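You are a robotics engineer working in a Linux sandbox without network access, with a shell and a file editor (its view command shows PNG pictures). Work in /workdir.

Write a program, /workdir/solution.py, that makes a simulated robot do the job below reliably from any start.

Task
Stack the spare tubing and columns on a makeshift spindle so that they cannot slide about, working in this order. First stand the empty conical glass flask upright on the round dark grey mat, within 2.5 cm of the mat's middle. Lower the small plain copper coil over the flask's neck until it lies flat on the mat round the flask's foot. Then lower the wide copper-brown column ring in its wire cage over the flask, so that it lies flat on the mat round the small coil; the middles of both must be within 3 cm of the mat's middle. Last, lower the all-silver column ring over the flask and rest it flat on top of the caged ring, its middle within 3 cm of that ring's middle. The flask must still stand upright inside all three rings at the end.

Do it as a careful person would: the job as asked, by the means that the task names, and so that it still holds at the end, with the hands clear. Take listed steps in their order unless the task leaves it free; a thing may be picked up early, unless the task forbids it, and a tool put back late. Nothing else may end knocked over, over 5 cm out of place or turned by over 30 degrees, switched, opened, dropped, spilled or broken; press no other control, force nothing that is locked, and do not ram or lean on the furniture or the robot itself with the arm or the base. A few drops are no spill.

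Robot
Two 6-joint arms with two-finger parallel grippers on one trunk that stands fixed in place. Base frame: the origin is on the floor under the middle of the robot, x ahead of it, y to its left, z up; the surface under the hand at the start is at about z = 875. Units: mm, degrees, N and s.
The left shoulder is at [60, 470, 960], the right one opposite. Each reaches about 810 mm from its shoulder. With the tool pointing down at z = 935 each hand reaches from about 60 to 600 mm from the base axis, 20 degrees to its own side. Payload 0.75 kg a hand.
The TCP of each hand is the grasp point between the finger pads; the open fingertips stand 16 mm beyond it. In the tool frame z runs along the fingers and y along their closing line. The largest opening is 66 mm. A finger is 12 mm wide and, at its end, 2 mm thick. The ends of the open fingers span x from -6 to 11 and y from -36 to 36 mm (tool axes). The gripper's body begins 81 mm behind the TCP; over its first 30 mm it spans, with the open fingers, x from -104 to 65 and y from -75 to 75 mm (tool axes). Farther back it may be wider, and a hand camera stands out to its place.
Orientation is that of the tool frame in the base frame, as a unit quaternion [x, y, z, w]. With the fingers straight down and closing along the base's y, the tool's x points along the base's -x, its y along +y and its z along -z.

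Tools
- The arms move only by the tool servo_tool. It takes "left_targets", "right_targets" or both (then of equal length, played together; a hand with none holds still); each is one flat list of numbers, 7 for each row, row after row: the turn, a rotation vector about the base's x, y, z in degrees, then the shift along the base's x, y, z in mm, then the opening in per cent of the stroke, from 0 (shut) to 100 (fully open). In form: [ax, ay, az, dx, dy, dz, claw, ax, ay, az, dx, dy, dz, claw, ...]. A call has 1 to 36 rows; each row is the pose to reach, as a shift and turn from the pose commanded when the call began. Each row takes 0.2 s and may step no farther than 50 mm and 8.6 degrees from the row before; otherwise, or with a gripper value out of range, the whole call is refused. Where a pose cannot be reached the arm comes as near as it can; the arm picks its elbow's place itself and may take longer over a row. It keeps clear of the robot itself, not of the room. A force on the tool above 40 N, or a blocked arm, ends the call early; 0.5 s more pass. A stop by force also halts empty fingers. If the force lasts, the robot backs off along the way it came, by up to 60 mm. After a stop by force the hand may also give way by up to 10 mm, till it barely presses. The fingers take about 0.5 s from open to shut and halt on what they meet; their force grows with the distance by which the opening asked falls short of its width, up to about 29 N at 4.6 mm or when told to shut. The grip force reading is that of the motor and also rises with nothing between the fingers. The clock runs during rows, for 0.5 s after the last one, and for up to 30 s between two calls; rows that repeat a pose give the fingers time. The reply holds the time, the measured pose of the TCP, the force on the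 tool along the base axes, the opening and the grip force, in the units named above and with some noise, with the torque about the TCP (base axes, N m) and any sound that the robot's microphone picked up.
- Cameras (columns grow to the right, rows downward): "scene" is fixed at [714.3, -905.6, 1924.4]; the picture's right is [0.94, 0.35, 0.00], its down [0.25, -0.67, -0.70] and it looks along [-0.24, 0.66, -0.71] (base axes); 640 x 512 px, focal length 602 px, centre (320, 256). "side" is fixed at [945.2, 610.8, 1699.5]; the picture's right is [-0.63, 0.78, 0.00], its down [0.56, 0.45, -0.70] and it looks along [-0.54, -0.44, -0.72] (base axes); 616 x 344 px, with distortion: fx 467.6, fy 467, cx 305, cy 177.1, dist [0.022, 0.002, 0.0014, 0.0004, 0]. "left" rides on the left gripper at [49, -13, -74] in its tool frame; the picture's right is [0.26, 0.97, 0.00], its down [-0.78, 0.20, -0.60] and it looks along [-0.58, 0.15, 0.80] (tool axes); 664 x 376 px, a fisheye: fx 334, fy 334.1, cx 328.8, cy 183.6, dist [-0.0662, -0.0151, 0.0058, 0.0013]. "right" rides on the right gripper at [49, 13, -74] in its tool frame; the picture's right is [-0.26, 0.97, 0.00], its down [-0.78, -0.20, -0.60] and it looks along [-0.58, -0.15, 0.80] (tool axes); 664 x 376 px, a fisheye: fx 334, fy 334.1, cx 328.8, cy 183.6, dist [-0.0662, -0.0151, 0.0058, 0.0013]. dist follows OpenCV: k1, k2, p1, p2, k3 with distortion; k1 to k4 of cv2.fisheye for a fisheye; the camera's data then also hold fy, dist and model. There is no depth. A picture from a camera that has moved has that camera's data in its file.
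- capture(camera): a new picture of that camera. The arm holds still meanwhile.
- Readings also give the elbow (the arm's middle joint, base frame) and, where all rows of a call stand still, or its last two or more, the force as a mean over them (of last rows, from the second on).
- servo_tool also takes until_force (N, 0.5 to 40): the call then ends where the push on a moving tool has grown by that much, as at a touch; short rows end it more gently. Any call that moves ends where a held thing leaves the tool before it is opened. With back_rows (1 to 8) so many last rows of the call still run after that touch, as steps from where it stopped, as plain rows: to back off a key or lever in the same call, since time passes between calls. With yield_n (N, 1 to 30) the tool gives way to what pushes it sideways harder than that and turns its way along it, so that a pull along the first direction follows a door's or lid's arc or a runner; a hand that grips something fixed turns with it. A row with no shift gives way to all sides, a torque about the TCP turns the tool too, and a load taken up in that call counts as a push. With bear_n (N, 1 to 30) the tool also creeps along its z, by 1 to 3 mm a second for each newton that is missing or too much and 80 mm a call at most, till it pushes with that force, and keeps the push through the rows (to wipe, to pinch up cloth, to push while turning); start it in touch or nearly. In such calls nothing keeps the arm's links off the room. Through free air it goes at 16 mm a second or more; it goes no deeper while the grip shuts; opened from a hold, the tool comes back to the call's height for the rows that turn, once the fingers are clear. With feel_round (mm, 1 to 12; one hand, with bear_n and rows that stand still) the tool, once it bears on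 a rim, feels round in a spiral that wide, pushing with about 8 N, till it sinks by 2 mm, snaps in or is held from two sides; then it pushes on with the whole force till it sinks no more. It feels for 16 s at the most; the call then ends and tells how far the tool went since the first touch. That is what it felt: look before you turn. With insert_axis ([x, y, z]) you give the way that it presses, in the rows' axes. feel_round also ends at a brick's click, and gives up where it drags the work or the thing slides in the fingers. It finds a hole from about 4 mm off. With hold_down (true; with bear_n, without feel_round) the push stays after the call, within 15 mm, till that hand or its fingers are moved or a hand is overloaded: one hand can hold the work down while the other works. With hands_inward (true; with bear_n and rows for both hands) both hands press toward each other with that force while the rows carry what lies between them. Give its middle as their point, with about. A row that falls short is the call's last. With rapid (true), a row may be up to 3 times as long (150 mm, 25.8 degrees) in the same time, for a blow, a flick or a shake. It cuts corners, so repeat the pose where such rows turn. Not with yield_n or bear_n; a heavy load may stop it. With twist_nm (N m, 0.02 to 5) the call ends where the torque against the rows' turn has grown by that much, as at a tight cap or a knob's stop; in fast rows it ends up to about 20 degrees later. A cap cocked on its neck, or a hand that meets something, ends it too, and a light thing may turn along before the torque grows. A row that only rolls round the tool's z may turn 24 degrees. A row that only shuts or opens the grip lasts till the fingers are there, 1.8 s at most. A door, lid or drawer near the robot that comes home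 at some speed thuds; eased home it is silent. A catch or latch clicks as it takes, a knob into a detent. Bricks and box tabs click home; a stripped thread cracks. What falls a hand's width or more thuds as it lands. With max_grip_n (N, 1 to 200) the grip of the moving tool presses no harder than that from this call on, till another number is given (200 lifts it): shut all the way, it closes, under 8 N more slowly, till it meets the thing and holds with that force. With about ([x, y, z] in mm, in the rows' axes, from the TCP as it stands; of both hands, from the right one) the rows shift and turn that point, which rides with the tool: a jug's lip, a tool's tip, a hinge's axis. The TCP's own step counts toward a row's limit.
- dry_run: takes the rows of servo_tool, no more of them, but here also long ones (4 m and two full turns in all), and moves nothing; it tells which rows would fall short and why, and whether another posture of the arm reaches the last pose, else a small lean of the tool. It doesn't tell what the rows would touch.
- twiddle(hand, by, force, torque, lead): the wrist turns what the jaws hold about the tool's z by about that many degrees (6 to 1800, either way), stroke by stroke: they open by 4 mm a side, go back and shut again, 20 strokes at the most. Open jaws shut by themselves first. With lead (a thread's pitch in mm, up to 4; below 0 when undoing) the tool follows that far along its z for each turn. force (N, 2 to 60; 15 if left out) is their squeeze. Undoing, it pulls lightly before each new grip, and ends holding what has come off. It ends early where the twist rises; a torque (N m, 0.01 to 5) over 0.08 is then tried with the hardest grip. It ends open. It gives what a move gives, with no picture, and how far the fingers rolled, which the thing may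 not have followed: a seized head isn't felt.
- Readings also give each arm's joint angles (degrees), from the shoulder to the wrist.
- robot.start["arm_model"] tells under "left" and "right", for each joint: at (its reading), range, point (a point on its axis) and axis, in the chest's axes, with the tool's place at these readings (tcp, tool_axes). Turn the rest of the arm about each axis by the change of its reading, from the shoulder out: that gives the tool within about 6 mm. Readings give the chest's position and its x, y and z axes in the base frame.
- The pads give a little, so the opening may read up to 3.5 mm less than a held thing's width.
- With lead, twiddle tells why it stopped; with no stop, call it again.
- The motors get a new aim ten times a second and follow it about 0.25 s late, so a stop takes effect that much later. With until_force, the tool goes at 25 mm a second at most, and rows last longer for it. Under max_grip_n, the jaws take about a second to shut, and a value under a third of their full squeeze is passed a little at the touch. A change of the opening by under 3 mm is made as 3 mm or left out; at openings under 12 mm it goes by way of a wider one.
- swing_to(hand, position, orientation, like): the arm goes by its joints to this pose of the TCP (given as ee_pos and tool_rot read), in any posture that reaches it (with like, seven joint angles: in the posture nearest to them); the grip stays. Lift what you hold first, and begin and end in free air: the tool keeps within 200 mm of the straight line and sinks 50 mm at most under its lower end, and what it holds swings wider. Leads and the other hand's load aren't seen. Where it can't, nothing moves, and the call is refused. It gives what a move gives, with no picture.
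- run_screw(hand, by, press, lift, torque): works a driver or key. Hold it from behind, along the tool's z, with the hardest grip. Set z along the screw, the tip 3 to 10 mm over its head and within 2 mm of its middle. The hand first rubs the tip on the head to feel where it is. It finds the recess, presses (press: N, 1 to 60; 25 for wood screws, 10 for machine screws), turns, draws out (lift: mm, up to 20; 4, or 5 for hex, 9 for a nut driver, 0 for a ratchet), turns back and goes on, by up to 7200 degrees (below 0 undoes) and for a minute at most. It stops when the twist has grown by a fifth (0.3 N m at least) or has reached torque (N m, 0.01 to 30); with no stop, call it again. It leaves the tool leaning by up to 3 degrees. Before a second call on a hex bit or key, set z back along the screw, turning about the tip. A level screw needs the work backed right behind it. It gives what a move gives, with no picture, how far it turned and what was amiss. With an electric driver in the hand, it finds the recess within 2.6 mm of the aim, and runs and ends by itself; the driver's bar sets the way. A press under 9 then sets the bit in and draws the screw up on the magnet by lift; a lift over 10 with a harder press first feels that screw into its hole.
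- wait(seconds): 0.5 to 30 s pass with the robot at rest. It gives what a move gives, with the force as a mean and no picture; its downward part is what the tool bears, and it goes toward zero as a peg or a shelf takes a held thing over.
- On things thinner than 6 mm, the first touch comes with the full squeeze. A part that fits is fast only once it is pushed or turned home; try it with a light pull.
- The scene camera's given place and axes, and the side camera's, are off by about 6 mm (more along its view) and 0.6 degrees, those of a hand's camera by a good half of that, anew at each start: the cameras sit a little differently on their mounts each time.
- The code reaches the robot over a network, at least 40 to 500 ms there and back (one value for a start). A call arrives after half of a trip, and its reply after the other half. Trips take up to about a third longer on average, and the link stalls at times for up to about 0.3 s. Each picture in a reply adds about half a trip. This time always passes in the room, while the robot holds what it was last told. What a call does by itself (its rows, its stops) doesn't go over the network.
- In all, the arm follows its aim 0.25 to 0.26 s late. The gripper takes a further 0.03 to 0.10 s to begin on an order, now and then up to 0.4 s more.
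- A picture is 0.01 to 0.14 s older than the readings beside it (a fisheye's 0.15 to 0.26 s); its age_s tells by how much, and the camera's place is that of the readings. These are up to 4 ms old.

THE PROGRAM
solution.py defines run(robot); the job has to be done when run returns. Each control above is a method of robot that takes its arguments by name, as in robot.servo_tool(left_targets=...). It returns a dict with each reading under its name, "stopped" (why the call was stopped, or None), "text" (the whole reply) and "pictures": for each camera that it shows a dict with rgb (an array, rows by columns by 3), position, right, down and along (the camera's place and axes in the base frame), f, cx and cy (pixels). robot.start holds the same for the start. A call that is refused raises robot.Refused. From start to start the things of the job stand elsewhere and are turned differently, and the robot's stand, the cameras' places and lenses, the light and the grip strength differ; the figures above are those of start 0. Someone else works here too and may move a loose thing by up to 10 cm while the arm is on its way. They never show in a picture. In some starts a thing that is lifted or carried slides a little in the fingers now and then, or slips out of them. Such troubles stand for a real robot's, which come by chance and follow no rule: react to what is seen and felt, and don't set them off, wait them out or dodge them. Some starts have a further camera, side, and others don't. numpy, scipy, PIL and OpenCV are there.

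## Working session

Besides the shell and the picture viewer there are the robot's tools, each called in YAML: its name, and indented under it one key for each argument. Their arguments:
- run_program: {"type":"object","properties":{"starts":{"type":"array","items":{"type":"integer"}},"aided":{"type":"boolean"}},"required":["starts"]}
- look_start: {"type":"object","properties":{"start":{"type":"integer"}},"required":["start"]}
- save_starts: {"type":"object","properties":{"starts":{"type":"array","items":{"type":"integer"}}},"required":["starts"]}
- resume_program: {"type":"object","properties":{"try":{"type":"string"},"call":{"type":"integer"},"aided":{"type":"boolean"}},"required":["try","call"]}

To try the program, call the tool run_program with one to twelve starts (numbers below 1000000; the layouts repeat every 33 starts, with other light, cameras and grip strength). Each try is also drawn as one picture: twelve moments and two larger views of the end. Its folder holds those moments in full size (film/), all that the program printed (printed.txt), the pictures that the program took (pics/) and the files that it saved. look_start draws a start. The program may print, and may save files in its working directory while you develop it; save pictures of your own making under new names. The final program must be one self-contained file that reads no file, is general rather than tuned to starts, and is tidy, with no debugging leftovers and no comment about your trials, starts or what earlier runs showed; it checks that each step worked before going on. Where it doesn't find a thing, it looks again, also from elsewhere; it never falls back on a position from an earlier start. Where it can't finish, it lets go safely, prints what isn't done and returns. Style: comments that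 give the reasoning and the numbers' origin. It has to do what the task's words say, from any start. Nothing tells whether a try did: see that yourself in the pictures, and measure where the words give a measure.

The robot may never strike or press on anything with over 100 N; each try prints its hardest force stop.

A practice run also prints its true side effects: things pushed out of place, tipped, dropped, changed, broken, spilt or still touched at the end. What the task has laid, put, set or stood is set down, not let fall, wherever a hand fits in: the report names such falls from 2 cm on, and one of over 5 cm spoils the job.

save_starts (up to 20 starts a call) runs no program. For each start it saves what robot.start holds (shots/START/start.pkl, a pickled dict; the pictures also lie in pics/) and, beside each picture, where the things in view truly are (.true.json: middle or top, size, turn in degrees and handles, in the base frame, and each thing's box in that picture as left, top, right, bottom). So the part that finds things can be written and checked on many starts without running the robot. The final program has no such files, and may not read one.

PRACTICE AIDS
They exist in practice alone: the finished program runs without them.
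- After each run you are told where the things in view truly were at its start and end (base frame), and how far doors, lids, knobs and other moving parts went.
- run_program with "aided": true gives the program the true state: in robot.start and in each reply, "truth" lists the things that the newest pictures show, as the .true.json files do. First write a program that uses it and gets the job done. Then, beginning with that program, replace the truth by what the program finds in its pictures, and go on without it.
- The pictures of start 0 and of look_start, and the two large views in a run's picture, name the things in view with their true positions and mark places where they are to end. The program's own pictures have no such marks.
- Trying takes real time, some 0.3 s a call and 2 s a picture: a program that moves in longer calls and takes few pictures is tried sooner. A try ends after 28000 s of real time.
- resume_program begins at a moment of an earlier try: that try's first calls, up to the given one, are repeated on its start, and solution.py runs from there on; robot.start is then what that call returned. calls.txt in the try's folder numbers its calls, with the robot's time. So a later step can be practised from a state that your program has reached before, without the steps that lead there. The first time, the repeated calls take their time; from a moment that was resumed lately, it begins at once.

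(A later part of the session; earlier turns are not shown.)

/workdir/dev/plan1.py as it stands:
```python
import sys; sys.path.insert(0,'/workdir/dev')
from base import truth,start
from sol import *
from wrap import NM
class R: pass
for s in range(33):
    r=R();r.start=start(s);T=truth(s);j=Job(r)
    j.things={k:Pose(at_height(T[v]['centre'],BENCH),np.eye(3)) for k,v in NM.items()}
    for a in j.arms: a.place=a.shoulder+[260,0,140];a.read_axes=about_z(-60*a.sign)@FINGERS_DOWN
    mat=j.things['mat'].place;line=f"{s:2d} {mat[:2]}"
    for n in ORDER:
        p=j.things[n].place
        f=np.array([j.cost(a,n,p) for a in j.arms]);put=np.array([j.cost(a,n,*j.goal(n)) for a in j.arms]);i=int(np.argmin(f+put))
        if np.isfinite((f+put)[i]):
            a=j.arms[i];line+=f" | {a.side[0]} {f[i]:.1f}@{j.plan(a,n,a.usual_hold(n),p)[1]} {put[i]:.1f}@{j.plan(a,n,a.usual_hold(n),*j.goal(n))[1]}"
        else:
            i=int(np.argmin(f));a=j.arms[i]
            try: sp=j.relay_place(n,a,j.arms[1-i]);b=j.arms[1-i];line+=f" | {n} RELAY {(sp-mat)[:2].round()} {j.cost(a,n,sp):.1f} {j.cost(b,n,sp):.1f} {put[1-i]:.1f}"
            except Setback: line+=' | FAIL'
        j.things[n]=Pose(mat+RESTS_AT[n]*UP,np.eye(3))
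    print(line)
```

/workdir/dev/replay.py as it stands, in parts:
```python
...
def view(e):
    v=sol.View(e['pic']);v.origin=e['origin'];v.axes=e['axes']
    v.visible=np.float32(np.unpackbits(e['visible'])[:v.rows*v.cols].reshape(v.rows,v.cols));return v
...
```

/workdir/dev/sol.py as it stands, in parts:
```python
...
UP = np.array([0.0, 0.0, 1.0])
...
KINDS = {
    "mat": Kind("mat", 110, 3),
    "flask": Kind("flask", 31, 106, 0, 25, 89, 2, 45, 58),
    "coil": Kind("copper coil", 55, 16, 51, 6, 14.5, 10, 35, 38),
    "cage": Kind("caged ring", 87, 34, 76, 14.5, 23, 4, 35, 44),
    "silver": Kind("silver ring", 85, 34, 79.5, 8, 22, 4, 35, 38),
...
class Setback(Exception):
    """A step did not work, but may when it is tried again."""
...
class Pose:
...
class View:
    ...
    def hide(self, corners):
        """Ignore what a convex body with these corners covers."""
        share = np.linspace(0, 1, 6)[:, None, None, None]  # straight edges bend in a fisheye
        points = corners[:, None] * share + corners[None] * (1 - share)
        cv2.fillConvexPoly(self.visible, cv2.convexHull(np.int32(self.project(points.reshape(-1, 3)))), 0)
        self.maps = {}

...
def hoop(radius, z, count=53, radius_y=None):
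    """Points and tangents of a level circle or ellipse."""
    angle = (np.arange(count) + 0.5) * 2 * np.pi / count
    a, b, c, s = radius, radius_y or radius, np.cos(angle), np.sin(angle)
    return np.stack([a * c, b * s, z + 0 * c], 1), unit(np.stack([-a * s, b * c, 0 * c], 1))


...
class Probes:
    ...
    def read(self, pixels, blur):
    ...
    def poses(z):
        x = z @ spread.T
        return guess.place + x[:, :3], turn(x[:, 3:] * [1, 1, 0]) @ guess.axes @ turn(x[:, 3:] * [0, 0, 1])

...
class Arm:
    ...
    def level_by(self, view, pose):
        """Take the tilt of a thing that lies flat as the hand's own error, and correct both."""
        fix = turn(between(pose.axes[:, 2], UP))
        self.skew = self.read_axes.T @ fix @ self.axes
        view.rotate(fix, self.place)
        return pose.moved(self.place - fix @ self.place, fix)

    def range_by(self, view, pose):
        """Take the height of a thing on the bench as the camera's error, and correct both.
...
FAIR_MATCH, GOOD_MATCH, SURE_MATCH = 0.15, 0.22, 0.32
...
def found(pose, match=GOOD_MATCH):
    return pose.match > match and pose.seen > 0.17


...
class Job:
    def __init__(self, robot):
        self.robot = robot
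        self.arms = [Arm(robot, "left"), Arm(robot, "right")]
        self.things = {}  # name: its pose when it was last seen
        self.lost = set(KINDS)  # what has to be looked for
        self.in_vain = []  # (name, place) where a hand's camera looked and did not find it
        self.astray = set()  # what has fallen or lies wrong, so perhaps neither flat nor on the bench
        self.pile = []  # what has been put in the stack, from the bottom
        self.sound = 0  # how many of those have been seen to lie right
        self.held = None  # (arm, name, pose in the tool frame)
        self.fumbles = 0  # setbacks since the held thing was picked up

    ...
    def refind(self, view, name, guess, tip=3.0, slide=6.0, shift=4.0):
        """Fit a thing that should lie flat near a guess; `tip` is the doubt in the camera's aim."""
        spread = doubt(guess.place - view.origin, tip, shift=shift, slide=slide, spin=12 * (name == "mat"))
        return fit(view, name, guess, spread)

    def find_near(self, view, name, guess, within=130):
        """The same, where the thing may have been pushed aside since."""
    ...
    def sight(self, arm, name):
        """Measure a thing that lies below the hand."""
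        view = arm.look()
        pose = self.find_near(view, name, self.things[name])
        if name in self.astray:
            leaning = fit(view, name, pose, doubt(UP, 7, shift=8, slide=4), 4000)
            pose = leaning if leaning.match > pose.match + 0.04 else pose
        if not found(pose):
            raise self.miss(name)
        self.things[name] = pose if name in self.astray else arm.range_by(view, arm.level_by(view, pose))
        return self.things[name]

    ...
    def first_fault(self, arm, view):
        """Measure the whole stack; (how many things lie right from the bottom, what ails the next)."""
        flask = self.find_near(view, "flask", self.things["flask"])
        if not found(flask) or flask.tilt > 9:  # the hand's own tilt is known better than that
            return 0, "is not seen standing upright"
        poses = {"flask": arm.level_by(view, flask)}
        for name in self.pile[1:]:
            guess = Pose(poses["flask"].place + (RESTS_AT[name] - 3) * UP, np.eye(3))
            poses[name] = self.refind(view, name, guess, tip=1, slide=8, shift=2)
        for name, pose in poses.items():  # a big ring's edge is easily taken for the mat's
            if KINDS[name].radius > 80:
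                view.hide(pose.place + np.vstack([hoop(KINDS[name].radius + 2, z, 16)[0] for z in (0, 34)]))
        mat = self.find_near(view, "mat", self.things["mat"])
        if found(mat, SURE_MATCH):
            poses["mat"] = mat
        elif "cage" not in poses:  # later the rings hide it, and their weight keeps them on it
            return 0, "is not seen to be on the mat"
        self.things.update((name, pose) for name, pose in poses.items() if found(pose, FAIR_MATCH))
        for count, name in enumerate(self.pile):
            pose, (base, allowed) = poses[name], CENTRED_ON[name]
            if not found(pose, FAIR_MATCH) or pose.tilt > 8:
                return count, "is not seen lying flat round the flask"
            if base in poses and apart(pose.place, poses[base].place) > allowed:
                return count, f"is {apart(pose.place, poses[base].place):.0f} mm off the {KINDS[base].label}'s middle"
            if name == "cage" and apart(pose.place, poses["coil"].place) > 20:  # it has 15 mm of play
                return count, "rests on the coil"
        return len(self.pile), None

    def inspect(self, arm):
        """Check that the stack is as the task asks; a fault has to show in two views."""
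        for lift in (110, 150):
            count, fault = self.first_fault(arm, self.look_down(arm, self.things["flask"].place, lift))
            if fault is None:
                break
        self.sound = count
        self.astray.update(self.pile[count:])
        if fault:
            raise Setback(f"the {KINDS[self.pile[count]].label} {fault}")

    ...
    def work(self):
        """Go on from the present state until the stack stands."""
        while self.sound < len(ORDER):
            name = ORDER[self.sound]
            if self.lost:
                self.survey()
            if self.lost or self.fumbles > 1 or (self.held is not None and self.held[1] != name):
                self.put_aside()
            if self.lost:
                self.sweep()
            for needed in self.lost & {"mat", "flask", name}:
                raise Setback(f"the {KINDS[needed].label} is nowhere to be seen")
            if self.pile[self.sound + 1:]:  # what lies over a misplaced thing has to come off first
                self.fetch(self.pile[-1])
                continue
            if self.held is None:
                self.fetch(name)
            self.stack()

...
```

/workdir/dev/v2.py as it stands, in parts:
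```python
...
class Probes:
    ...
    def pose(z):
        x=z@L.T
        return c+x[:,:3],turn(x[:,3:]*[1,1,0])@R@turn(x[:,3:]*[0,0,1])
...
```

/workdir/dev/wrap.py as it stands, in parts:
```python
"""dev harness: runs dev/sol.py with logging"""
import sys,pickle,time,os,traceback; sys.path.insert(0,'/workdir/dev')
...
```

```bash
cd /workdir; python - <<'EOF'
s=open('dev/sol.py').read()
def rep(a,b):
    global s
    assert s.count(a)==1,(s.count(a),a)
    s=s.replace(a,b)
rep('''        for name, pose in poses.items():  # a big ring's edge is easily taken for the mat's
            if KINDS[name].radius > 80:
                view.hide(pose.place + np.vstack([hoop(KINDS[name].radius + 2, z, 16)[0] for z in (0, 34)]))
        mat = self.find_near(view, "mat", self.things["mat"])
        if found(mat, SURE_MATCH):
            poses["mat"] = mat
        elif "cage" not in poses:  # later the rings hide it, and their weight keeps them on it
            return 0, "is not seen to be on the mat"
''','''        guess = Pose(poses["flask"].place - 3 * UP, self.things["mat"].axes)
        if "cage" in poses:  # the big rings may hide the mat's rim, and their own is easily taken for it
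            for name in self.pile[2:]:
                view.hide(poses[name].place + np.vstack([hoop(89, z, 16)[0] for z in (0, 34)]))
            mat = self.refind(view, "mat", guess, tip=1, slide=8, shift=2)
            if found(mat, SURE_MATCH):
                poses["mat"] = mat
        else:
            poses["mat"] = self.find_near(view, "mat", guess)
            if not found(poses["mat"]):
                return 0, "is not seen to be on the mat"
''')
rep('''        self.astray.update(self.pile[count:])
''','')
rep('''        if name in self.astray:
            leaning''','''        flat = name not in self.astray and name not in self.pile
        if not flat:
            leaning''')
rep('''pose if name in self.astray else arm.range_by(view, arm.level_by(view, pose))''','''arm.range_by(view, arm.level_by(view, pose)) if flat else pose''')
rep('''# what has fallen or lies wrong, so perhaps neither flat nor on the bench''','''# what has fallen, and so may lean on something''')
rep('''            for needed in self.lost & {"mat", "flask", name}:
                raise Setback(f"the {KINDS[needed].label} is nowhere to be seen")
''','''            for needed in ("mat", "flask", name):
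                if needed in self.lost:
                    raise Setback(f"the {KINDS[needed].label} is nowhere to be seen")
''')
open('dev/sol.py','w').write(s)
EOF
sed -i 's/sp=j.relay_place(n,a,j.arms\[1-i\])/sp=j.free_place(n,j.arms)/' dev/plan1.py; python dev/plan1.py | grep -E "RELAY|FAIL"
```

```text
 4 [ 427. -125.] | flask RELAY [-45. 123.] 0.4 0.3 0.1 | r 2.1@205 0.1@155 | cage RELAY [  0. 187.] 0.1 2.0 0.1 | r 0.1@90 0.1@145
 5 [ 426. -145.] | r 4.2@215 0.1@160 | r 4.0@210 0.1@150 | cage RELAY [  0. 187.] 0.1 1.3 0.0 | r 0.1@95 0.0@135
15 [ 390. -150.] | r 1.9@215 0.1@150 | coil RELAY [-34. 192.] 0.1 0.4 0.0 | cage RELAY [  0. 227.] 0.0 1.1 0.0 | r 0.3@85 0.0@135
22 [ 409. -112.] | r 3.5@210 0.1@170 | r 0.8@205 0.1@155 | cage RELAY [-32. 184.] 0.0 1.1 0.0 | r 0.1@75 0.1@145
24 [ 411. -183.] | flask RELAY [-30. 168.] 0.4 0.3 0.1 | r 1.0@205 0.0@130 | cage RELAY [  0. 227.] 0.1 0.7 0.0 | r 0.3@90 0.0@130
27 [ 375. -143.] | l 0.2@185 4.5@135 | coil RELAY [-34. 192.] 0.1 0.4 0.0 | cage RELAY [  0. 227.] 0.0 1.1 0.0 | r 0.1@75 0.0@135
29 [ 443. -152.] | flask RELAY [-76. 131.] 0.4 0.2 0.1 | r 1.6@205 0.1@150 | cage RELAY [-36. 204.] 0.1 0.8 0.0 | r 0.1@90 0.1@135
```

run_program:
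  starts: [2,9,10,11,13,14,15,16]
  aided: true

```text
start 2: the program ran to its end; ended at 232 s after 124 calls; force stops 0; side effects: none; picture: runs/011_start2/film.png
truly, at the start (base frame, mm): conical flask middle [514.0, 233.0, 928.0], turned 11.0 degrees; mouse mat middle [377.0, -18.0, 876.0], turned -173.0 degrees; tubing coil middle [317.0, 204.0, 883.0], turned -77.0 degrees; capillary column middle [361.0, 485.0, 892.0], turned 5.0 degrees; packed column middle [363.0, -304.0, 892.0], turned 121.0 degrees; centrifuge tube middle [594.0, 362.0, 938.0], turned -90.0 degrees; crimp cap middle [580.0, -80.0, 958.0], turned -90.0 degrees; centrifuge tube middle [594.0, 258.0, 938.0], turned -90.0 degrees; autosampler vial middle [568.0, 25.0, 896.0], turned -90.0 degrees; crimp cap middle [580.0, -120.0, 958.0], turned -90.0 degrees; headspace vial middle [580.0, -80.0, 918.0], turned -90.0 degrees; autosampler vial middle [568.0, 91.0, 896.0], turned -90.0 degrees; crimp cap middle [580.0, -160.0, 958.0], turned -90.0 degrees; headspace vial middle [580.0, -120.0, 918.0], turned -90.0 degrees; centrifuge tube middle [646.0, 362.0, 938.0], turned -90.0 degrees; autosampler vial middle [568.0, 135.0, 896.0], turned -90.0 degrees
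truly, at the end (base frame, mm): conical flask middle [382.0, -22.0, 931.0], turned -50.0 degrees; mouse mat middle [379.0, -22.0, 876.0], turned -172.0 degrees; tubing coil middle [387.0, -11.0, 886.0], turned -133.0 degrees; capillary column middle [392.0, -10.0, 895.0], turned -76.0 degrees; packed column middle [389.0, -12.0, 929.0], turned -165.0 degrees; crimping ram middle [630.0, -360.0, 1028.0], slid to -0.0 (shut 0.0, open 45.0); centrifuge tube middle [594.0, 362.0, 938.0], turned -90.0 degrees; crimping press lever middle [633.0, -405.0, 1242.0], turned to -0.0 degrees (shut 0.0, open 65.0); vortex mixer speed dial middle [595.0, 558.0, 911.0], turned to 0.0 degrees (shut 0.0, open 240.0); sample reader scan key middle [593.0, -618.0, 898.0], slid to -0.0 (shut 0.0, open 2.0); marker pen middle [555.0, 660.0, 884.0], turned -86.0 degrees; centrifuge tube middle [646.0, 362.0, 938.0], turned -90.0 degrees; centrifuge tube middle [594.0, 258.0, 938.0], turned -90.0 degrees; bench cloth middle [377.0, -782.0, 876.0], its own corners [[266.0, -668.0, 876.0], [261.0, -885.0, 877.0], [481.0, -892.0, 876.0], [486.0, -674.0, 877.0]], 100% lying open; tube rack middle [620.0, 310.0, 905.0], turned -90.0 degrees; vortex mixer cup middle [700.0, 530.0, 973.0], slid to -0.0 (shut 0.0, open 3.0)
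truly, parts that move: crimping ram slides from 0 (shut) to 45 (open) mm: -0 at the start, -0 to -0 on the way, -0 at the end; crimping press lever turns from 0 (shut) to 65 (open) degrees: -0 at the start, -0 to -0 on the way, -0 at the end; vortex mixer speed dial turns from 0 (shut) to 240 (open) degrees: 0 at the start, 0 to 0 on the way, 0 at the end; sample prep upper drawer slides from 0 (shut) to 360 (open) mm: 0 at the start, 0 to 0 on the way, 0 at the end; block heater power switch turns from 0 (shut) to 20 (open) degrees: -0 at the start, -0 to -0 on the way, -0 at the end; sample reader scan key slides from 0 (shut) to 2 (open) mm: -0 at the start, -0 to -0 on the way, -0 at the end; sample prep lower drawer slides from 0 (shut) to 360 (open) mm: 0 at the start, 0 to 0 on the way, 0 at the end; vial upper drawer slides from 0 (shut) to 360 (open) mm: 0 at the start, 0 to 0 on the way, 0 at the end
Setback: the caged ring meets something 15 mm above its place
The stack stands.

start 9: the program ran to its end; ended at 193 s after 107 calls; force stops 0; side effects: none; picture: runs/011_start9/film.png
truly, at the start (base frame, mm): conical flask middle [496.0, 194.0, 928.0], turned 126.0 degrees; mouse mat middle [350.0, -75.0, 876.0], turned 176.0 degrees; tubing coil middle [369.0, 173.0, 883.0], turned -21.0 degrees; capillary column middle [380.0, 368.0, 892.0], turned -166.0 degrees; packed column middle [455.0, -449.0, 892.0], turned 21.0 degrees; autosampler vial middle [568.0, -75.0, 896.0], turned -90.0 degrees; autosampler vial middle [568.0, -9.0, 896.0], turned -90.0 degrees; crimp cap middle [580.0, -180.0, 958.0], turned -90.0 degrees; autosampler vial middle [568.0, 35.0, 896.0], turned -90.0 degrees; centrifuge tube middle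 [594.0, 158.0, 938.0], turned -90.0 degrees; centrifuge tube middle [594.0, 262.0, 938.0], turned -90.0 degrees; headspace vial middle [580.0, -180.0, 918.0], turned -90.0 degrees; crimp cap middle [580.0, -220.0, 958.0], turned -90.0 degrees; vial rack middle [590.0, -20.0, 885.0], turned -90.0 degrees; headspace vial middle [580.0, -220.0, 918.0], turned -90.0 degrees; autosampler vial middle [612.0, -75.0, 896.0], turned -90.0 degrees
truly, at the end (base frame, mm): conical flask middle [353.0, -79.0, 931.0], turned 64.0 degrees; mouse mat middle [350.0, -77.0, 876.0], turned 176.0 degrees; tubing coil middle [354.0, -77.0, 886.0], turned -77.0 degrees; capillary column middle [357.0, -82.0, 895.0], turned 91.0 degrees; packed column middle [358.0, -81.0, 929.0], turned 70.0 degrees; crimping ram middle [630.0, -460.0, 1028.0], slid to -0.0 (shut 0.0, open 45.0); crimping press lever middle [633.0, -505.0, 1242.0], turned to -0.0 degrees (shut 0.0, open 65.0); marker pen middle [555.0, 560.0, 884.0], turned -86.0 degrees; vortex mixer speed dial middle [595.0, 458.0, 911.0], turned to 0.0 degrees (shut 0.0, open 240.0); block heater power switch middle [574.0, 620.0, 919.0], turned to -0.0 degrees (shut 0.0, open 20.0); crimp cap middle [580.0, -260.0, 958.0], turned -90.0 degrees; block heater heat dial middle [564.0, 668.0, 917.0], turned to 0.0 degrees (shut 0.0, open 270.0); centrifuge tube middle [594.0, 262.0, 938.0], turned -90.0 degrees; headspace vial middle [580.0, -260.0, 918.0], turned -90.0 degrees; crimp cap middle [580.0, -220.0, 958.0], turned -90.0 degrees; vortex mixer cup middle [700.0, 430.0, 973.0], slid to -0.0 (shut 0.0, open 3.0)
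truly, parts that move: crimping ram slides from 0 (shut) to 45 (open) mm: -0 at the start, -0 to -0 on the way, -0 at the end; crimping press lever turns from 0 (shut) to 65 (open) degrees: -0 at the start, -0 to -0 on the way, -0 at the end; vortex mixer speed dial turns from 0 (shut) to 240 (open) degrees: 0 at the start, 0 to 0 on the way, 0 at the end; block heater power switch turns from 0 (shut) to 20 (open) degrees: -0 at the start, -0 to -0 on the way, -0 at the end; block heater heat dial turns from 0 (shut) to 270 (open) degrees: 0 at the start, 0 to 0 on the way, 0 at the end; sample prep upper drawer slides from 0 (shut) to 360 (open) mm: 0 at the start, 0 to 0 on the way, 0 at the end; sample prep lower drawer slides from 0 (shut) to 360 (open) mm: 0 at the start, 0 to 0 on the way, 0 at the end; vial upper drawer slides from 0 (shut) to 360 (open) mm: 0 at the start, 0 to 0 on the way, 0 at the end
The stack stands.

start 10: the program ran to its end; ended at 205 s after 104 calls; force stops 0; side effects: none; picture: runs/011_start10/film.png
truly, at the start (base frame, mm): conical flask middle [477.0, 200.0, 928.0], turned 37.0 degrees; mouse mat middle [390.0, 0.0, 876.0], turned -90.0 degrees; tubing coil middle [324.0, 180.0, 883.0], turned 105.0 degrees; capillary column middle [368.0, 470.0, 892.0], turned -2.0 degrees; packed column middle [416.0, -242.0, 892.0], turned -11.0 degrees; centrifuge tube middle [594.0, 362.0, 938.0], turned -90.0 degrees; centrifuge tube middle [594.0, 258.0, 938.0], turned -90.0 degrees; centrifuge tube middle [646.0, 362.0, 938.0], turned -90.0 degrees; crimping ram middle [630.0, -360.0, 1028.0], slid to -0.0 (shut 0.0, open 45.0); tube rack middle [620.0, 310.0, 905.0], turned -90.0 degrees; vortex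 mixer speed dial middle [595.0, 558.0, 911.0], turned to 0.0 degrees (shut 0.0, open 240.0); sample reader scan key middle [593.0, -618.0, 898.0], slid to -0.0 (shut 0.0, open 2.0); centrifuge tube middle [646.0, 258.0, 938.0], turned -90.0 degrees; vortex mixer cup middle [700.0, 530.0, 973.0], slid to -0.0 (shut 0.0, open 3.0); crimping press lever middle [633.0, -405.0, 1242.0], turned to -0.0 degrees (shut 0.0, open 65.0); vortex mixer middle [690.0, 530.0, 917.0], turned -90.0 degrees
truly, at the end (base frame, mm): conical flask middle [391.0, -4.0, 931.0], turned -7.0 degrees; mouse mat middle [390.0, -4.0, 876.0], turned -90.0 degrees; tubing coil middle [394.0, -6.0, 886.0], turned 56.0 degrees; capillary column middle [394.0, -6.0, 895.0], turned -130.0 degrees; packed column middle [395.0, -6.0, 929.0], turned 37.0 degrees; crimping ram middle [630.0, -360.0, 1028.0], slid to -0.0 (shut 0.0, open 45.0); crimping press lever middle [633.0, -405.0, 1242.0], turned to -0.0 degrees (shut 0.0, open 65.0); centrifuge tube middle [594.0, 362.0, 938.0], turned -90.0 degrees; vortex mixer speed dial middle [595.0, 558.0, 911.0], turned to 0.0 degrees (shut 0.0, open 240.0); sample reader scan key middle [593.0, -618.0, 898.0], slid to -0.0 (shut 0.0, open 2.0); marker pen middle [555.0, 660.0, 884.0], turned -86.0 degrees; centrifuge tube middle [646.0, 362.0, 938.0], turned -90.0 degrees; centrifuge tube middle [594.0, 258.0, 938.0], turned -90.0 degrees; bench cloth middle [377.0, -782.0, 876.0], its own corners [[266.0, -668.0, 876.0], [261.0, -885.0, 877.0], [481.0, -892.0, 876.0], [486.0, -674.0, 877.0]], 100% lying open; sample prep upper drawer middle [440.0, 510.0, 734.0], slid to 0.0 (shut 0.0, open 360.0); tube rack middle [620.0, 310.0, 905.0], turned -90.0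 degrees
truly, parts that move: crimping ram slides from 0 (shut) to 45 (open) mm: -0 at the start, -0 to -0 on the way, -0 at the end; vortex mixer speed dial turns from 0 (shut) to 240 (open) degrees: 0 at the start, 0 to 0 on the way, 0 at the end; sample reader scan key slides from 0 (shut) to 2 (open) mm: -0 at the start, -0 to -0 on the way, -0 at the end; vortex mixer cup slides from 0 (shut) to 3 (open) mm: -0 at the start, -0 to -0 on the way, -0 at the end; crimping press lever turns from 0 (shut) to 65 (open) degrees: -0 at the start, -0 to -0 on the way, -0 at the end; sample prep upper drawer slides from 0 (shut) to 360 (open) mm: 0 at the start, 0 to 0 on the way, 0 at the end
The stack stands.

start 11: the program ran to its end; ended at 193 s after 113 calls; force stops 0; side effects: none; picture: runs/011_start11/film.png
truly, at the start (base frame, mm): conical flask middle [503.0, 224.0, 928.0], turned -108.0 degrees; mouse mat middle [390.0, 0.0, 876.0], turned -90.0 degrees; tubing coil middle [297.0, 240.0, 883.0], turned 176.0 degrees; capillary column middle [327.0, 418.0, 892.0], turned 5.0 degrees; packed column middle [391.0, -222.0, 892.0], turned -119.0 degrees; crimp cap middle [580.0, -80.0, 958.0], turned -90.0 degrees; crimp cap middle [580.0, -120.0, 958.0], turned -90.0 degrees; autosampler vial middle [568.0, 25.0, 896.0], turned -90.0 degrees; headspace vial middle [580.0, -80.0, 918.0], turned -90.0 degrees; autosampler vial middle [568.0, 91.0, 896.0], turned -90.0 degrees; crimp cap middle [580.0, -160.0, 958.0], turned -90.0 degrees; headspace vial middle [580.0, -120.0, 918.0], turned -90.0 degrees; headspace vial middle [580.0, -160.0, 918.0], turned -90.0 degrees; autosampler vial middle [568.0, 135.0, 896.0], turned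 -90.0 degrees; vial rack middle [590.0, 80.0, 885.0], turned -90.0 degrees; autosampler vial middle [612.0, 25.0, 896.0], turned -90.0 degrees
truly, at the end (base frame, mm): conical flask middle [387.0, 0.0, 931.0], turned -160.0 degrees; mouse mat middle [390.0, 0.0, 876.0], turned -90.0 degrees; tubing coil middle [390.0, 10.0, 886.0], turned 92.0 degrees; capillary column middle [392.0, 10.0, 895.0], turned -84.0 degrees; packed column middle [391.0, 11.0, 929.0], turned -65.0 degrees; crimping ram middle [630.0, -360.0, 1028.0], slid to -0.0 (shut 0.0, open 45.0); crimping press lever middle [633.0, -405.0, 1242.0], turned to -0.0 degrees (shut 0.0, open 65.0); centrifuge tube middle [594.0, 362.0, 938.0], turned -90.0 degrees; vortex mixer speed dial middle [595.0, 558.0, 911.0], turned to 0.0 degrees (shut 0.0, open 240.0); sample reader scan key middle [593.0, -618.0, 898.0], slid to -0.0 (shut 0.0, open 2.0); marker pen middle [555.0, 660.0, 884.0], turned -86.0 degrees; centrifuge tube middle [646.0, 362.0, 938.0], turned -90.0 degrees; centrifuge tube middle [594.0, 258.0, 938.0], turned -90.0 degrees; bench cloth middle [377.0, -782.0, 876.0], its own corners [[266.0, -668.0, 876.0], [261.0, -885.0, 877.0], [481.0, -892.0, 876.0], [486.0, -674.0, 877.0]], 100% lying open; tube rack middle [620.0, 310.0, 905.0], turned -90.0 degrees; vortex mixer cup middle [700.0, 530.0, 973.0], slid to -0.0 (shut 0.0, open 3.0)
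truly, parts that move: crimping press lever turns from 0 (shut) to 65 (open) degrees: -0 at the start, -0 to -0 on the way, -0 at the end; sample reader scan key slides from 0 (shut) to 2 (open) mm: -0 at the start, -0 to -0 on the way, -0 at the end; vortex mixer speed dial turns from 0 (shut) to 240 (open) degrees: 0 at the start, 0 to 0 on the way, 0 at the end; sample prep upper drawer slides from 0 (shut) to 360 (open) mm: 0 at the start, 0 to 0 on the way, 0 at the end; block heater power switch turns from 0 (shut) to 20 (open) degrees: -0 at the start, -0 to -0 on the way, -0 at the end; crimping ram slides from 0 (shut) to 45 (open) mm: -0 at the start, -0 to -0 on the way, -0 at the end; sample prep lower drawer slides from 0 (shut) to 360 (open) mm: 0 at the start, 0 to 0 on the way, 0 at the end; vial upper drawer slides from 0 (shut) to 360 (open) mm: 0 at the start, 0 to 0 on the way, 0 at the end
The stack stands.

start 13: the program ran to its end; ended at 207 s after 111 calls; force stops 0; side effects: none; picture: runs/011_start13/film.png
truly, at the start (base frame, mm): conical flask middle [502.0, 184.0, 928.0], turned 43.0 degrees; mouse mat middle [350.0, -42.0, 876.0], turned -80.0 degrees; tubing coil middle [337.0, 176.0, 883.0], turned 15.0 degrees; capillary column middle [343.0, 407.0, 892.0], turned 64.0 degrees; packed column middle [405.0, -381.0, 892.0], turned 41.0 degrees; crimp cap middle [580.0, -130.0, 958.0], turned -90.0 degrees; autosampler vial middle [568.0, -25.0, 896.0], turned -90.0 degrees; crimp cap middle [580.0, -170.0, 958.0], turned -90.0 degrees; headspace vial middle [580.0, -130.0, 918.0], turned -90.0 degrees; autosampler vial middle [568.0, 41.0, 896.0], turned -90.0 degrees; crimp cap middle [580.0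, -210.0, 958.0], turned -90.0 degrees; headspace vial middle [580.0, -170.0, 918.0], turned -90.0 degrees; autosampler vial middle [568.0, 85.0, 896.0], turned -90.0 degrees; headspace vial middle [580.0, -210.0, 918.0], turned -90.0 degrees; vial rack middle [590.0, 30.0, 885.0], turned -90.0 degrees; autosampler vial middle [612.0, -25.0, 896.0], turned -90.0 degrees
truly, at the end (base frame, mm): conical flask middle [354.0, -41.0, 931.0], turned -24.0 degrees; mouse mat middle [350.0, -44.0, 876.0], turned -80.0 degrees; tubing coil middle [358.0, -41.0, 886.0], turned -20.0 degrees; capillary column middle [362.0, -43.0, 895.0], turned -57.0 degrees; packed column middle [365.0, -39.0, 929.0], turned 108.0 degrees; crimping ram middle [630.0, -410.0, 1028.0], slid to -0.0 (shut 0.0, open 45.0); crimping press lever middle [633.0, -455.0, 1242.0], turned to -0.0 degrees (shut 0.0, open 65.0); vortex mixer speed dial middle [595.0, 508.0, 911.0], turned to 0.0 degrees (shut 0.0, open 240.0); marker pen middle [555.0, 610.0, 884.0], turned -86.0 degrees; centrifuge tube middle [594.0, 312.0, 938.0], turned -90.0 degrees; crimp cap middle [580.0, -210.0, 958.0], turned -90.0 degrees; sample reader scan key middle [593.0, -668.0, 898.0], slid to -0.0 (shut 0.0, open 2.0); block heater heat dial middle [564.0, 718.0, 917.0], turned to 0.0 degrees (shut 0.0, open 270.0); sample prep upper drawer middle [440.0, 460.0, 734.0], slid to 0.0 (shut 0.0, open 360.0); centrifuge tube middle [646.0, 312.0, 938.0], turned -90.0 degrees; vortex mixer cup middle [700.0, 480.0, 973.0], slid to -0.0 (shut 0.0, open 3.0)
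truly, parts that move: crimping ram slides from 0 (shut) to 45 (open) mm: -0 at the start, -0 to -0 on the way, -0 at the end; crimping press lever turns from 0 (shut) to 65 (open) degrees: -0 at the start, -0 to -0 on the way, -0 at the end; sample reader scan key slides from 0 (shut) to 2 (open) mm: -0 at the start, -0 to -0 on the way, -0 at the end; vial upper drawer slides from 0 (shut) to 360 (open) mm: 0 at the start, 0 to 0 on the way, 0 at the end; vortex mixer speed dial turns from 0 (shut) to 240 (open) degrees: 0 at the start, 0 to 0 on the way, 0 at the end; block heater power switch turns from 0 (shut) to 20 (open) degrees: -0 at the start, -0 to -0 on the way, -0 at the end; sample prep upper drawer slides from 0 (shut) to 360 (open) mm: 0 at the start, 0 to 0 on the way, 0 at the end; block heater heat dial turns from 0 (shut) to 270 (open) degrees: 0 at the start, 0 to 0 on the way, 0 at the end
Setback: the flask is not under the hand
The stack stands.

start 14: the program ran to its end; ended at 177 s after 106 calls; force stops 0; side effects: none; picture: runs/011_start14/film.png
truly, at the start (base frame, mm): conical flask middle [516.0, 150.0, 928.0], turned 17.0 degrees; mouse mat middle [390.0, -50.0, 876.0], turned -90.0 degrees; tubing coil middle [313.0, 126.0, 883.0], turned -7.0 degrees; capillary column middle [370.0, 406.0, 892.0], turned 7.0 degrees; packed column middle [342.0, -287.0, 892.0], turned -82.0 degrees; centrifuge tube middle [594.0, 312.0, 938.0], turned -90.0 degrees; centrifuge tube middle [594.0, 208.0, 938.0], turned -90.0 degrees; crimp cap middle [580.0, -130.0, 958.0], turned -90.0 degrees; autosampler vial middle [568.0, -25.0, 896.0], turned -90.0 degrees; centrifuge tube middle [646.0, 312.0, 938.0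], turned -90.0 degrees; autosampler vial middle [568.0, 41.0, 896.0], turned -90.0 degrees; crimp cap middle [580.0, -170.0, 958.0], turned -90.0 degrees; headspace vial middle [580.0, -130.0, 918.0], turned -90.0 degrees; tube rack middle [620.0, 260.0, 905.0], turned -90.0 degrees; autosampler vial middle [568.0, 85.0, 896.0], turned -90.0 degrees; vortex mixer speed dial middle [595.0, 508.0, 911.0], turned to 0.0 degrees (shut 0.0, open 240.0)
truly, at the end (base frame, mm): conical flask middle [389.0, -48.0, 931.0], turned -2.0 degrees; mouse mat middle [391.0, -49.0, 876.0], turned -90.0 degrees; tubing coil middle [396.0, -43.0, 886.0], turned -31.0 degrees; capillary column middle [398.0, -46.0, 895.0], turned -92.0 degrees; packed column middle [400.0, -46.0, 929.0], turned -23.0 degrees; crimping ram middle [630.0, -410.0, 1028.0], slid to -0.0 (shut 0.0, open 45.0); crimping press lever middle [633.0, -455.0, 1242.0], turned to -0.0 degrees (shut 0.0, open 65.0); vortex mixer speed dial middle [595.0, 508.0, 911.0], turned to 0.0 degrees (shut 0.0, open 240.0); marker pen middle [555.0, 610.0, 884.0], turned -86.0 degrees; centrifuge tube middle [594.0, 312.0, 938.0], turned -90.0 degrees; block heater power switch middle [574.0, 670.0, 919.0], turned to -0.0 degrees (shut 0.0, open 20.0); crimp cap middle [580.0, -210.0, 958.0], turned -90.0 degrees; sample reader scan key middle [593.0, -668.0, 898.0], slid to -0.0 (shut 0.0, open 2.0); block heater heat dial middle [564.0, 718.0, 917.0], turned to 0.0 degrees (shut 0.0, open 270.0); sample prep upper drawer middle [440.0, 460.0, 734.0], slid to 0.0 (shut 0.0, open 360.0); centrifuge tube middle [646.0, 312.0, 938.0], turned -90.0 degrees
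truly, parts that move: vortex mixer speed dial turns from 0 (shut) to 240 (open) degrees: 0 at the start, 0 to 0 on the way, 0 at the end; crimping ram slides from 0 (shut) to 45 (open) mm: -0 at the start, -0 to -0 on the way, -0 at the end; crimping press lever turns from 0 (shut) to 65 (open) degrees: -0 at the start, -0 to -0 on the way, -0 at the end; vortex mixer cup slides from 0 (shut) to 3 (open) mm: -0 at the start, -0 to -0 on the way, -0 at the end; sample reader scan key slides from 0 (shut) to 2 (open) mm: -0 at the start, -0 to -0 on the way, -0 at the end; block heater power switch turns from 0 (shut) to 20 (open) degrees: -0 at the start, -0 to -0 on the way, -0 at the end; sample prep upper drawer slides from 0 (shut) to 360 (open) mm: 0 at the start, 0 to 0 on the way, 0 at the end; block heater heat dial turns from 0 (shut) to 270 (open) degrees: 0 at the start, 0 to 0 on the way, 0 at the end
The stack stands.

start 15: the program ran to its end; ended at 259 s after 157 calls; force stops 0; side effects: none; picture: runs/011_start15/film.png
truly, at the start (base frame, mm): conical flask middle [451.0, 36.0, 928.0], turned -90.0 degrees; mouse mat middle [390.0, -150.0, 876.0], turned -90.0 degrees; tubing coil middle [407.0, 148.0, 883.0], turned -77.0 degrees; capillary column middle [362.0, 358.0, 892.0], turned 150.0 degrees; packed column middle [358.0, -378.0, 892.0], turned -58.0 degrees; centrifuge tube middle [594.0, 108.0, 938.0], turned -90.0 degrees; centrifuge tube middle [594.0, 212.0, 938.0], turned -90.0 degrees; autosampler vial middle [568.0, -15.0, 896.0], turned -90.0 degrees; tube rack middle [620.0, 160.0, 905.0], turned -90.0 degrees; centrifuge tube middle [646.0, 108.0, 938.0], turned -90.0 degrees; centrifuge tube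 middle [646.0, 212.0, 938.0], turned -90.0 degrees; autosampler vial middle [568.0, -59.0, 896.0], turned -90.0 degrees; autosampler vial middle [568.0, -125.0, 896.0], turned -90.0 degrees; crimp cap middle [580.0, -230.0, 958.0], turned -90.0 degrees; autosampler vial middle [612.0, -15.0, 896.0], turned -90.0 degrees; vial rack middle [590.0, -70.0, 885.0], turned -90.0 degrees
truly, at the end (base frame, mm): conical flask middle [396.0, -152.0, 931.0], turned -89.0 degrees; mouse mat middle [395.0, -147.0, 876.0], turned -90.0 degrees; tubing coil middle [402.0, -161.0, 886.0], turned -96.0 degrees; capillary column middle [403.0, -166.0, 895.0], turned 24.0 degrees; packed column middle [407.0, -166.0, 929.0], turned -12.0 degrees; crimping ram middle [630.0, -510.0, 1028.0], slid to -0.0 (shut 0.0, open 45.0); marker pen middle [555.0, 510.0, 884.0], turned -86.0 degrees; block heater power switch middle [574.0, 570.0, 919.0], turned to -0.0 degrees (shut 0.0, open 20.0); crimp cap middle [580.0, -310.0, 958.0], turned -90.0 degrees; block heater heat dial middle [564.0, 618.0, 917.0], turned to 0.0 degrees (shut 0.0, open 270.0); vortex mixer speed dial middle [595.0, 408.0, 911.0], turned to 0.0 degrees (shut 0.0, open 240.0); crimping press lever middle [633.0, -555.0, 1242.0], turned to -0.0 degrees (shut 0.0, open 65.0); crimp cap middle [580.0, -270.0, 958.0], turned -90.0 degrees; headspace vial middle [580.0, -310.0, 918.0], turned -90.0 degrees; headspace vial middle [580.0, -270.0, 918.0], turned -90.0 degrees; crimp cap middle [580.0, -230.0, 958.0], turned -90.0 degrees
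truly, parts that move: crimping ram slides from 0 (shut) to 45 (open) mm: -0 at the start, -0 to -0 on the way, -0 at the end; crimping press lever turns from 0 (shut) to 65 (open) degrees: -0 at the start, -0 to -0 on the way, -0 at the end; vortex mixer speed dial turns from 0 (shut) to 240 (open) degrees: 0 at the start, 0 to 0 on the way, 0 at the end; vial upper drawer slides from 0 (shut) to 360 (open) mm: 0 at the start, 0 to 0 on the way, 0 at the end; block heater power switch turns from 0 (shut) to 20 (open) degrees: -0 at the start, -0 to -0 on the way, -0 at the end; block heater heat dial turns from 0 (shut) to 270 (open) degrees: 0 at the start, 0 to 0 on the way, 0 at the end; sample prep upper drawer slides from 0 (shut) to 360 (open) mm: 0 at the start, 0 to 0 on the way, 0 at the end; vial lower drawer slides from 0 (shut) to 360 (open) mm: 0 at the start, 0 to 0 on the way, 0 at the end
The stack stands.

start 16: the program ran to its end; ended at 187 s after 106 calls; force stops 0; side effects: none; picture: runs/011_start16/film.png
truly, at the start (base frame, mm): conical flask middle [467.0, 98.0, 928.0], turned -19.0 degrees; mouse mat middle [390.0, -50.0, 876.0], turned -90.0 degrees; tubing coil middle [344.0, 126.0, 883.0], turned -15.0 degrees; capillary column middle [396.0, 349.0, 892.0], turned -41.0 degrees; packed column middle [402.0, -438.0, 892.0], turned 139.0 degrees; centrifuge tube middle [594.0, 208.0, 938.0], turned -90.0 degrees; autosampler vial middle [568.0, 85.0, 896.0], turned -90.0 degrees; autosampler vial middle [568.0, 41.0, 896.0], turned -90.0 degrees; crimp cap middle [580.0, -130.0, 958.0], turned -90.0 degrees; centrifuge tube middle [594.0, 312.0, 938.0], turned -90.0 degrees; crimp cap middle [580.0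, -170.0, 958.0], turned -90.0 degrees; autosampler vial middle [568.0, -25.0, 896.0], turned -90.0 degrees; autosampler vial middle [612.0, 85.0, 896.0], turned -90.0 degrees; vial rack middle [590.0, 30.0, 885.0], turned -90.0 degrees; headspace vial middle [580.0, -130.0, 918.0], turned -90.0 degrees; centrifuge tube middle [646.0, 208.0, 938.0], turned -90.0 degrees
truly, at the end (base frame, mm): conical flask middle [389.0, -57.0, 931.0], turned -46.0 degrees; mouse mat middle [390.0, -58.0, 876.0], turned -90.0 degrees; tubing coil middle [392.0, -51.0, 886.0], turned -18.0 degrees; capillary column middle [390.0, -54.0, 895.0], turned -132.0 degrees; packed column middle [399.0, -55.0, 929.0], turned -139.0 degrees; crimping ram middle [630.0, -410.0, 1028.0], slid to -0.0 (shut 0.0, open 45.0); crimping press lever middle [633.0, -455.0, 1242.0], turned to -0.0 degrees (shut 0.0, open 65.0); vortex mixer speed dial middle [595.0, 508.0, 911.0], turned to 0.0 degrees (shut 0.0, open 240.0); marker pen middle [555.0, 610.0, 884.0], turned -86.0 degrees; centrifuge tube middle [594.0, 312.0, 938.0], turned -90.0 degrees; crimp cap middle [580.0, -210.0, 958.0], turned -90.0 degrees; block heater heat dial middle [564.0, 718.0, 917.0], turned to 0.0 degrees (shut 0.0, open 270.0); sample reader scan key middle [593.0, -668.0, 898.0], slid to -0.0 (shut 0.0, open 2.0); centrifuge tube middle [646.0, 312.0, 938.0], turned -90.0 degrees; vortex mixer cup middle [700.0, 480.0, 973.0], slid to -0.0 (shut 0.0, open 3.0); headspace vial middle [580.0, -210.0, 918.0], turned -90.0 degrees
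truly, parts that move: crimping ram slides from 0 (shut) to 45 (open) mm: -0 at the start, -0 to -0 on the way, -0 at the end; crimping press lever turns from 0 (shut) to 65 (open) degrees: -0 at the start, -0 to -0 on the way, -0 at the end; block heater power switch turns from 0 (shut) to 20 (open) degrees: -0 at the start, -0 to -0 on the way, -0 at the end; sample prep upper drawer slides from 0 (shut) to 360 (open) mm: 0 at the start, 0 to 0 on the way, 0 at the end; block heater heat dial turns from 0 (shut) to 270 (open) degrees: 0 at the start, 0 to 0 on the way, 0 at the end; sample reader scan key slides from 0 (shut) to 2 (open) mm: -0 at the start, -0 to -0 on the way, -0 at the end; vortex mixer cup slides from 0 (shut) to 3 (open) mm: -0 at the start, -0 to -0 on the way, -0 at the end; vortex mixer speed dial turns from 0 (shut) to 240 (open) degrees: 0 at the start, 0 to 0 on the way, 0 at the end
The stack stands.
```

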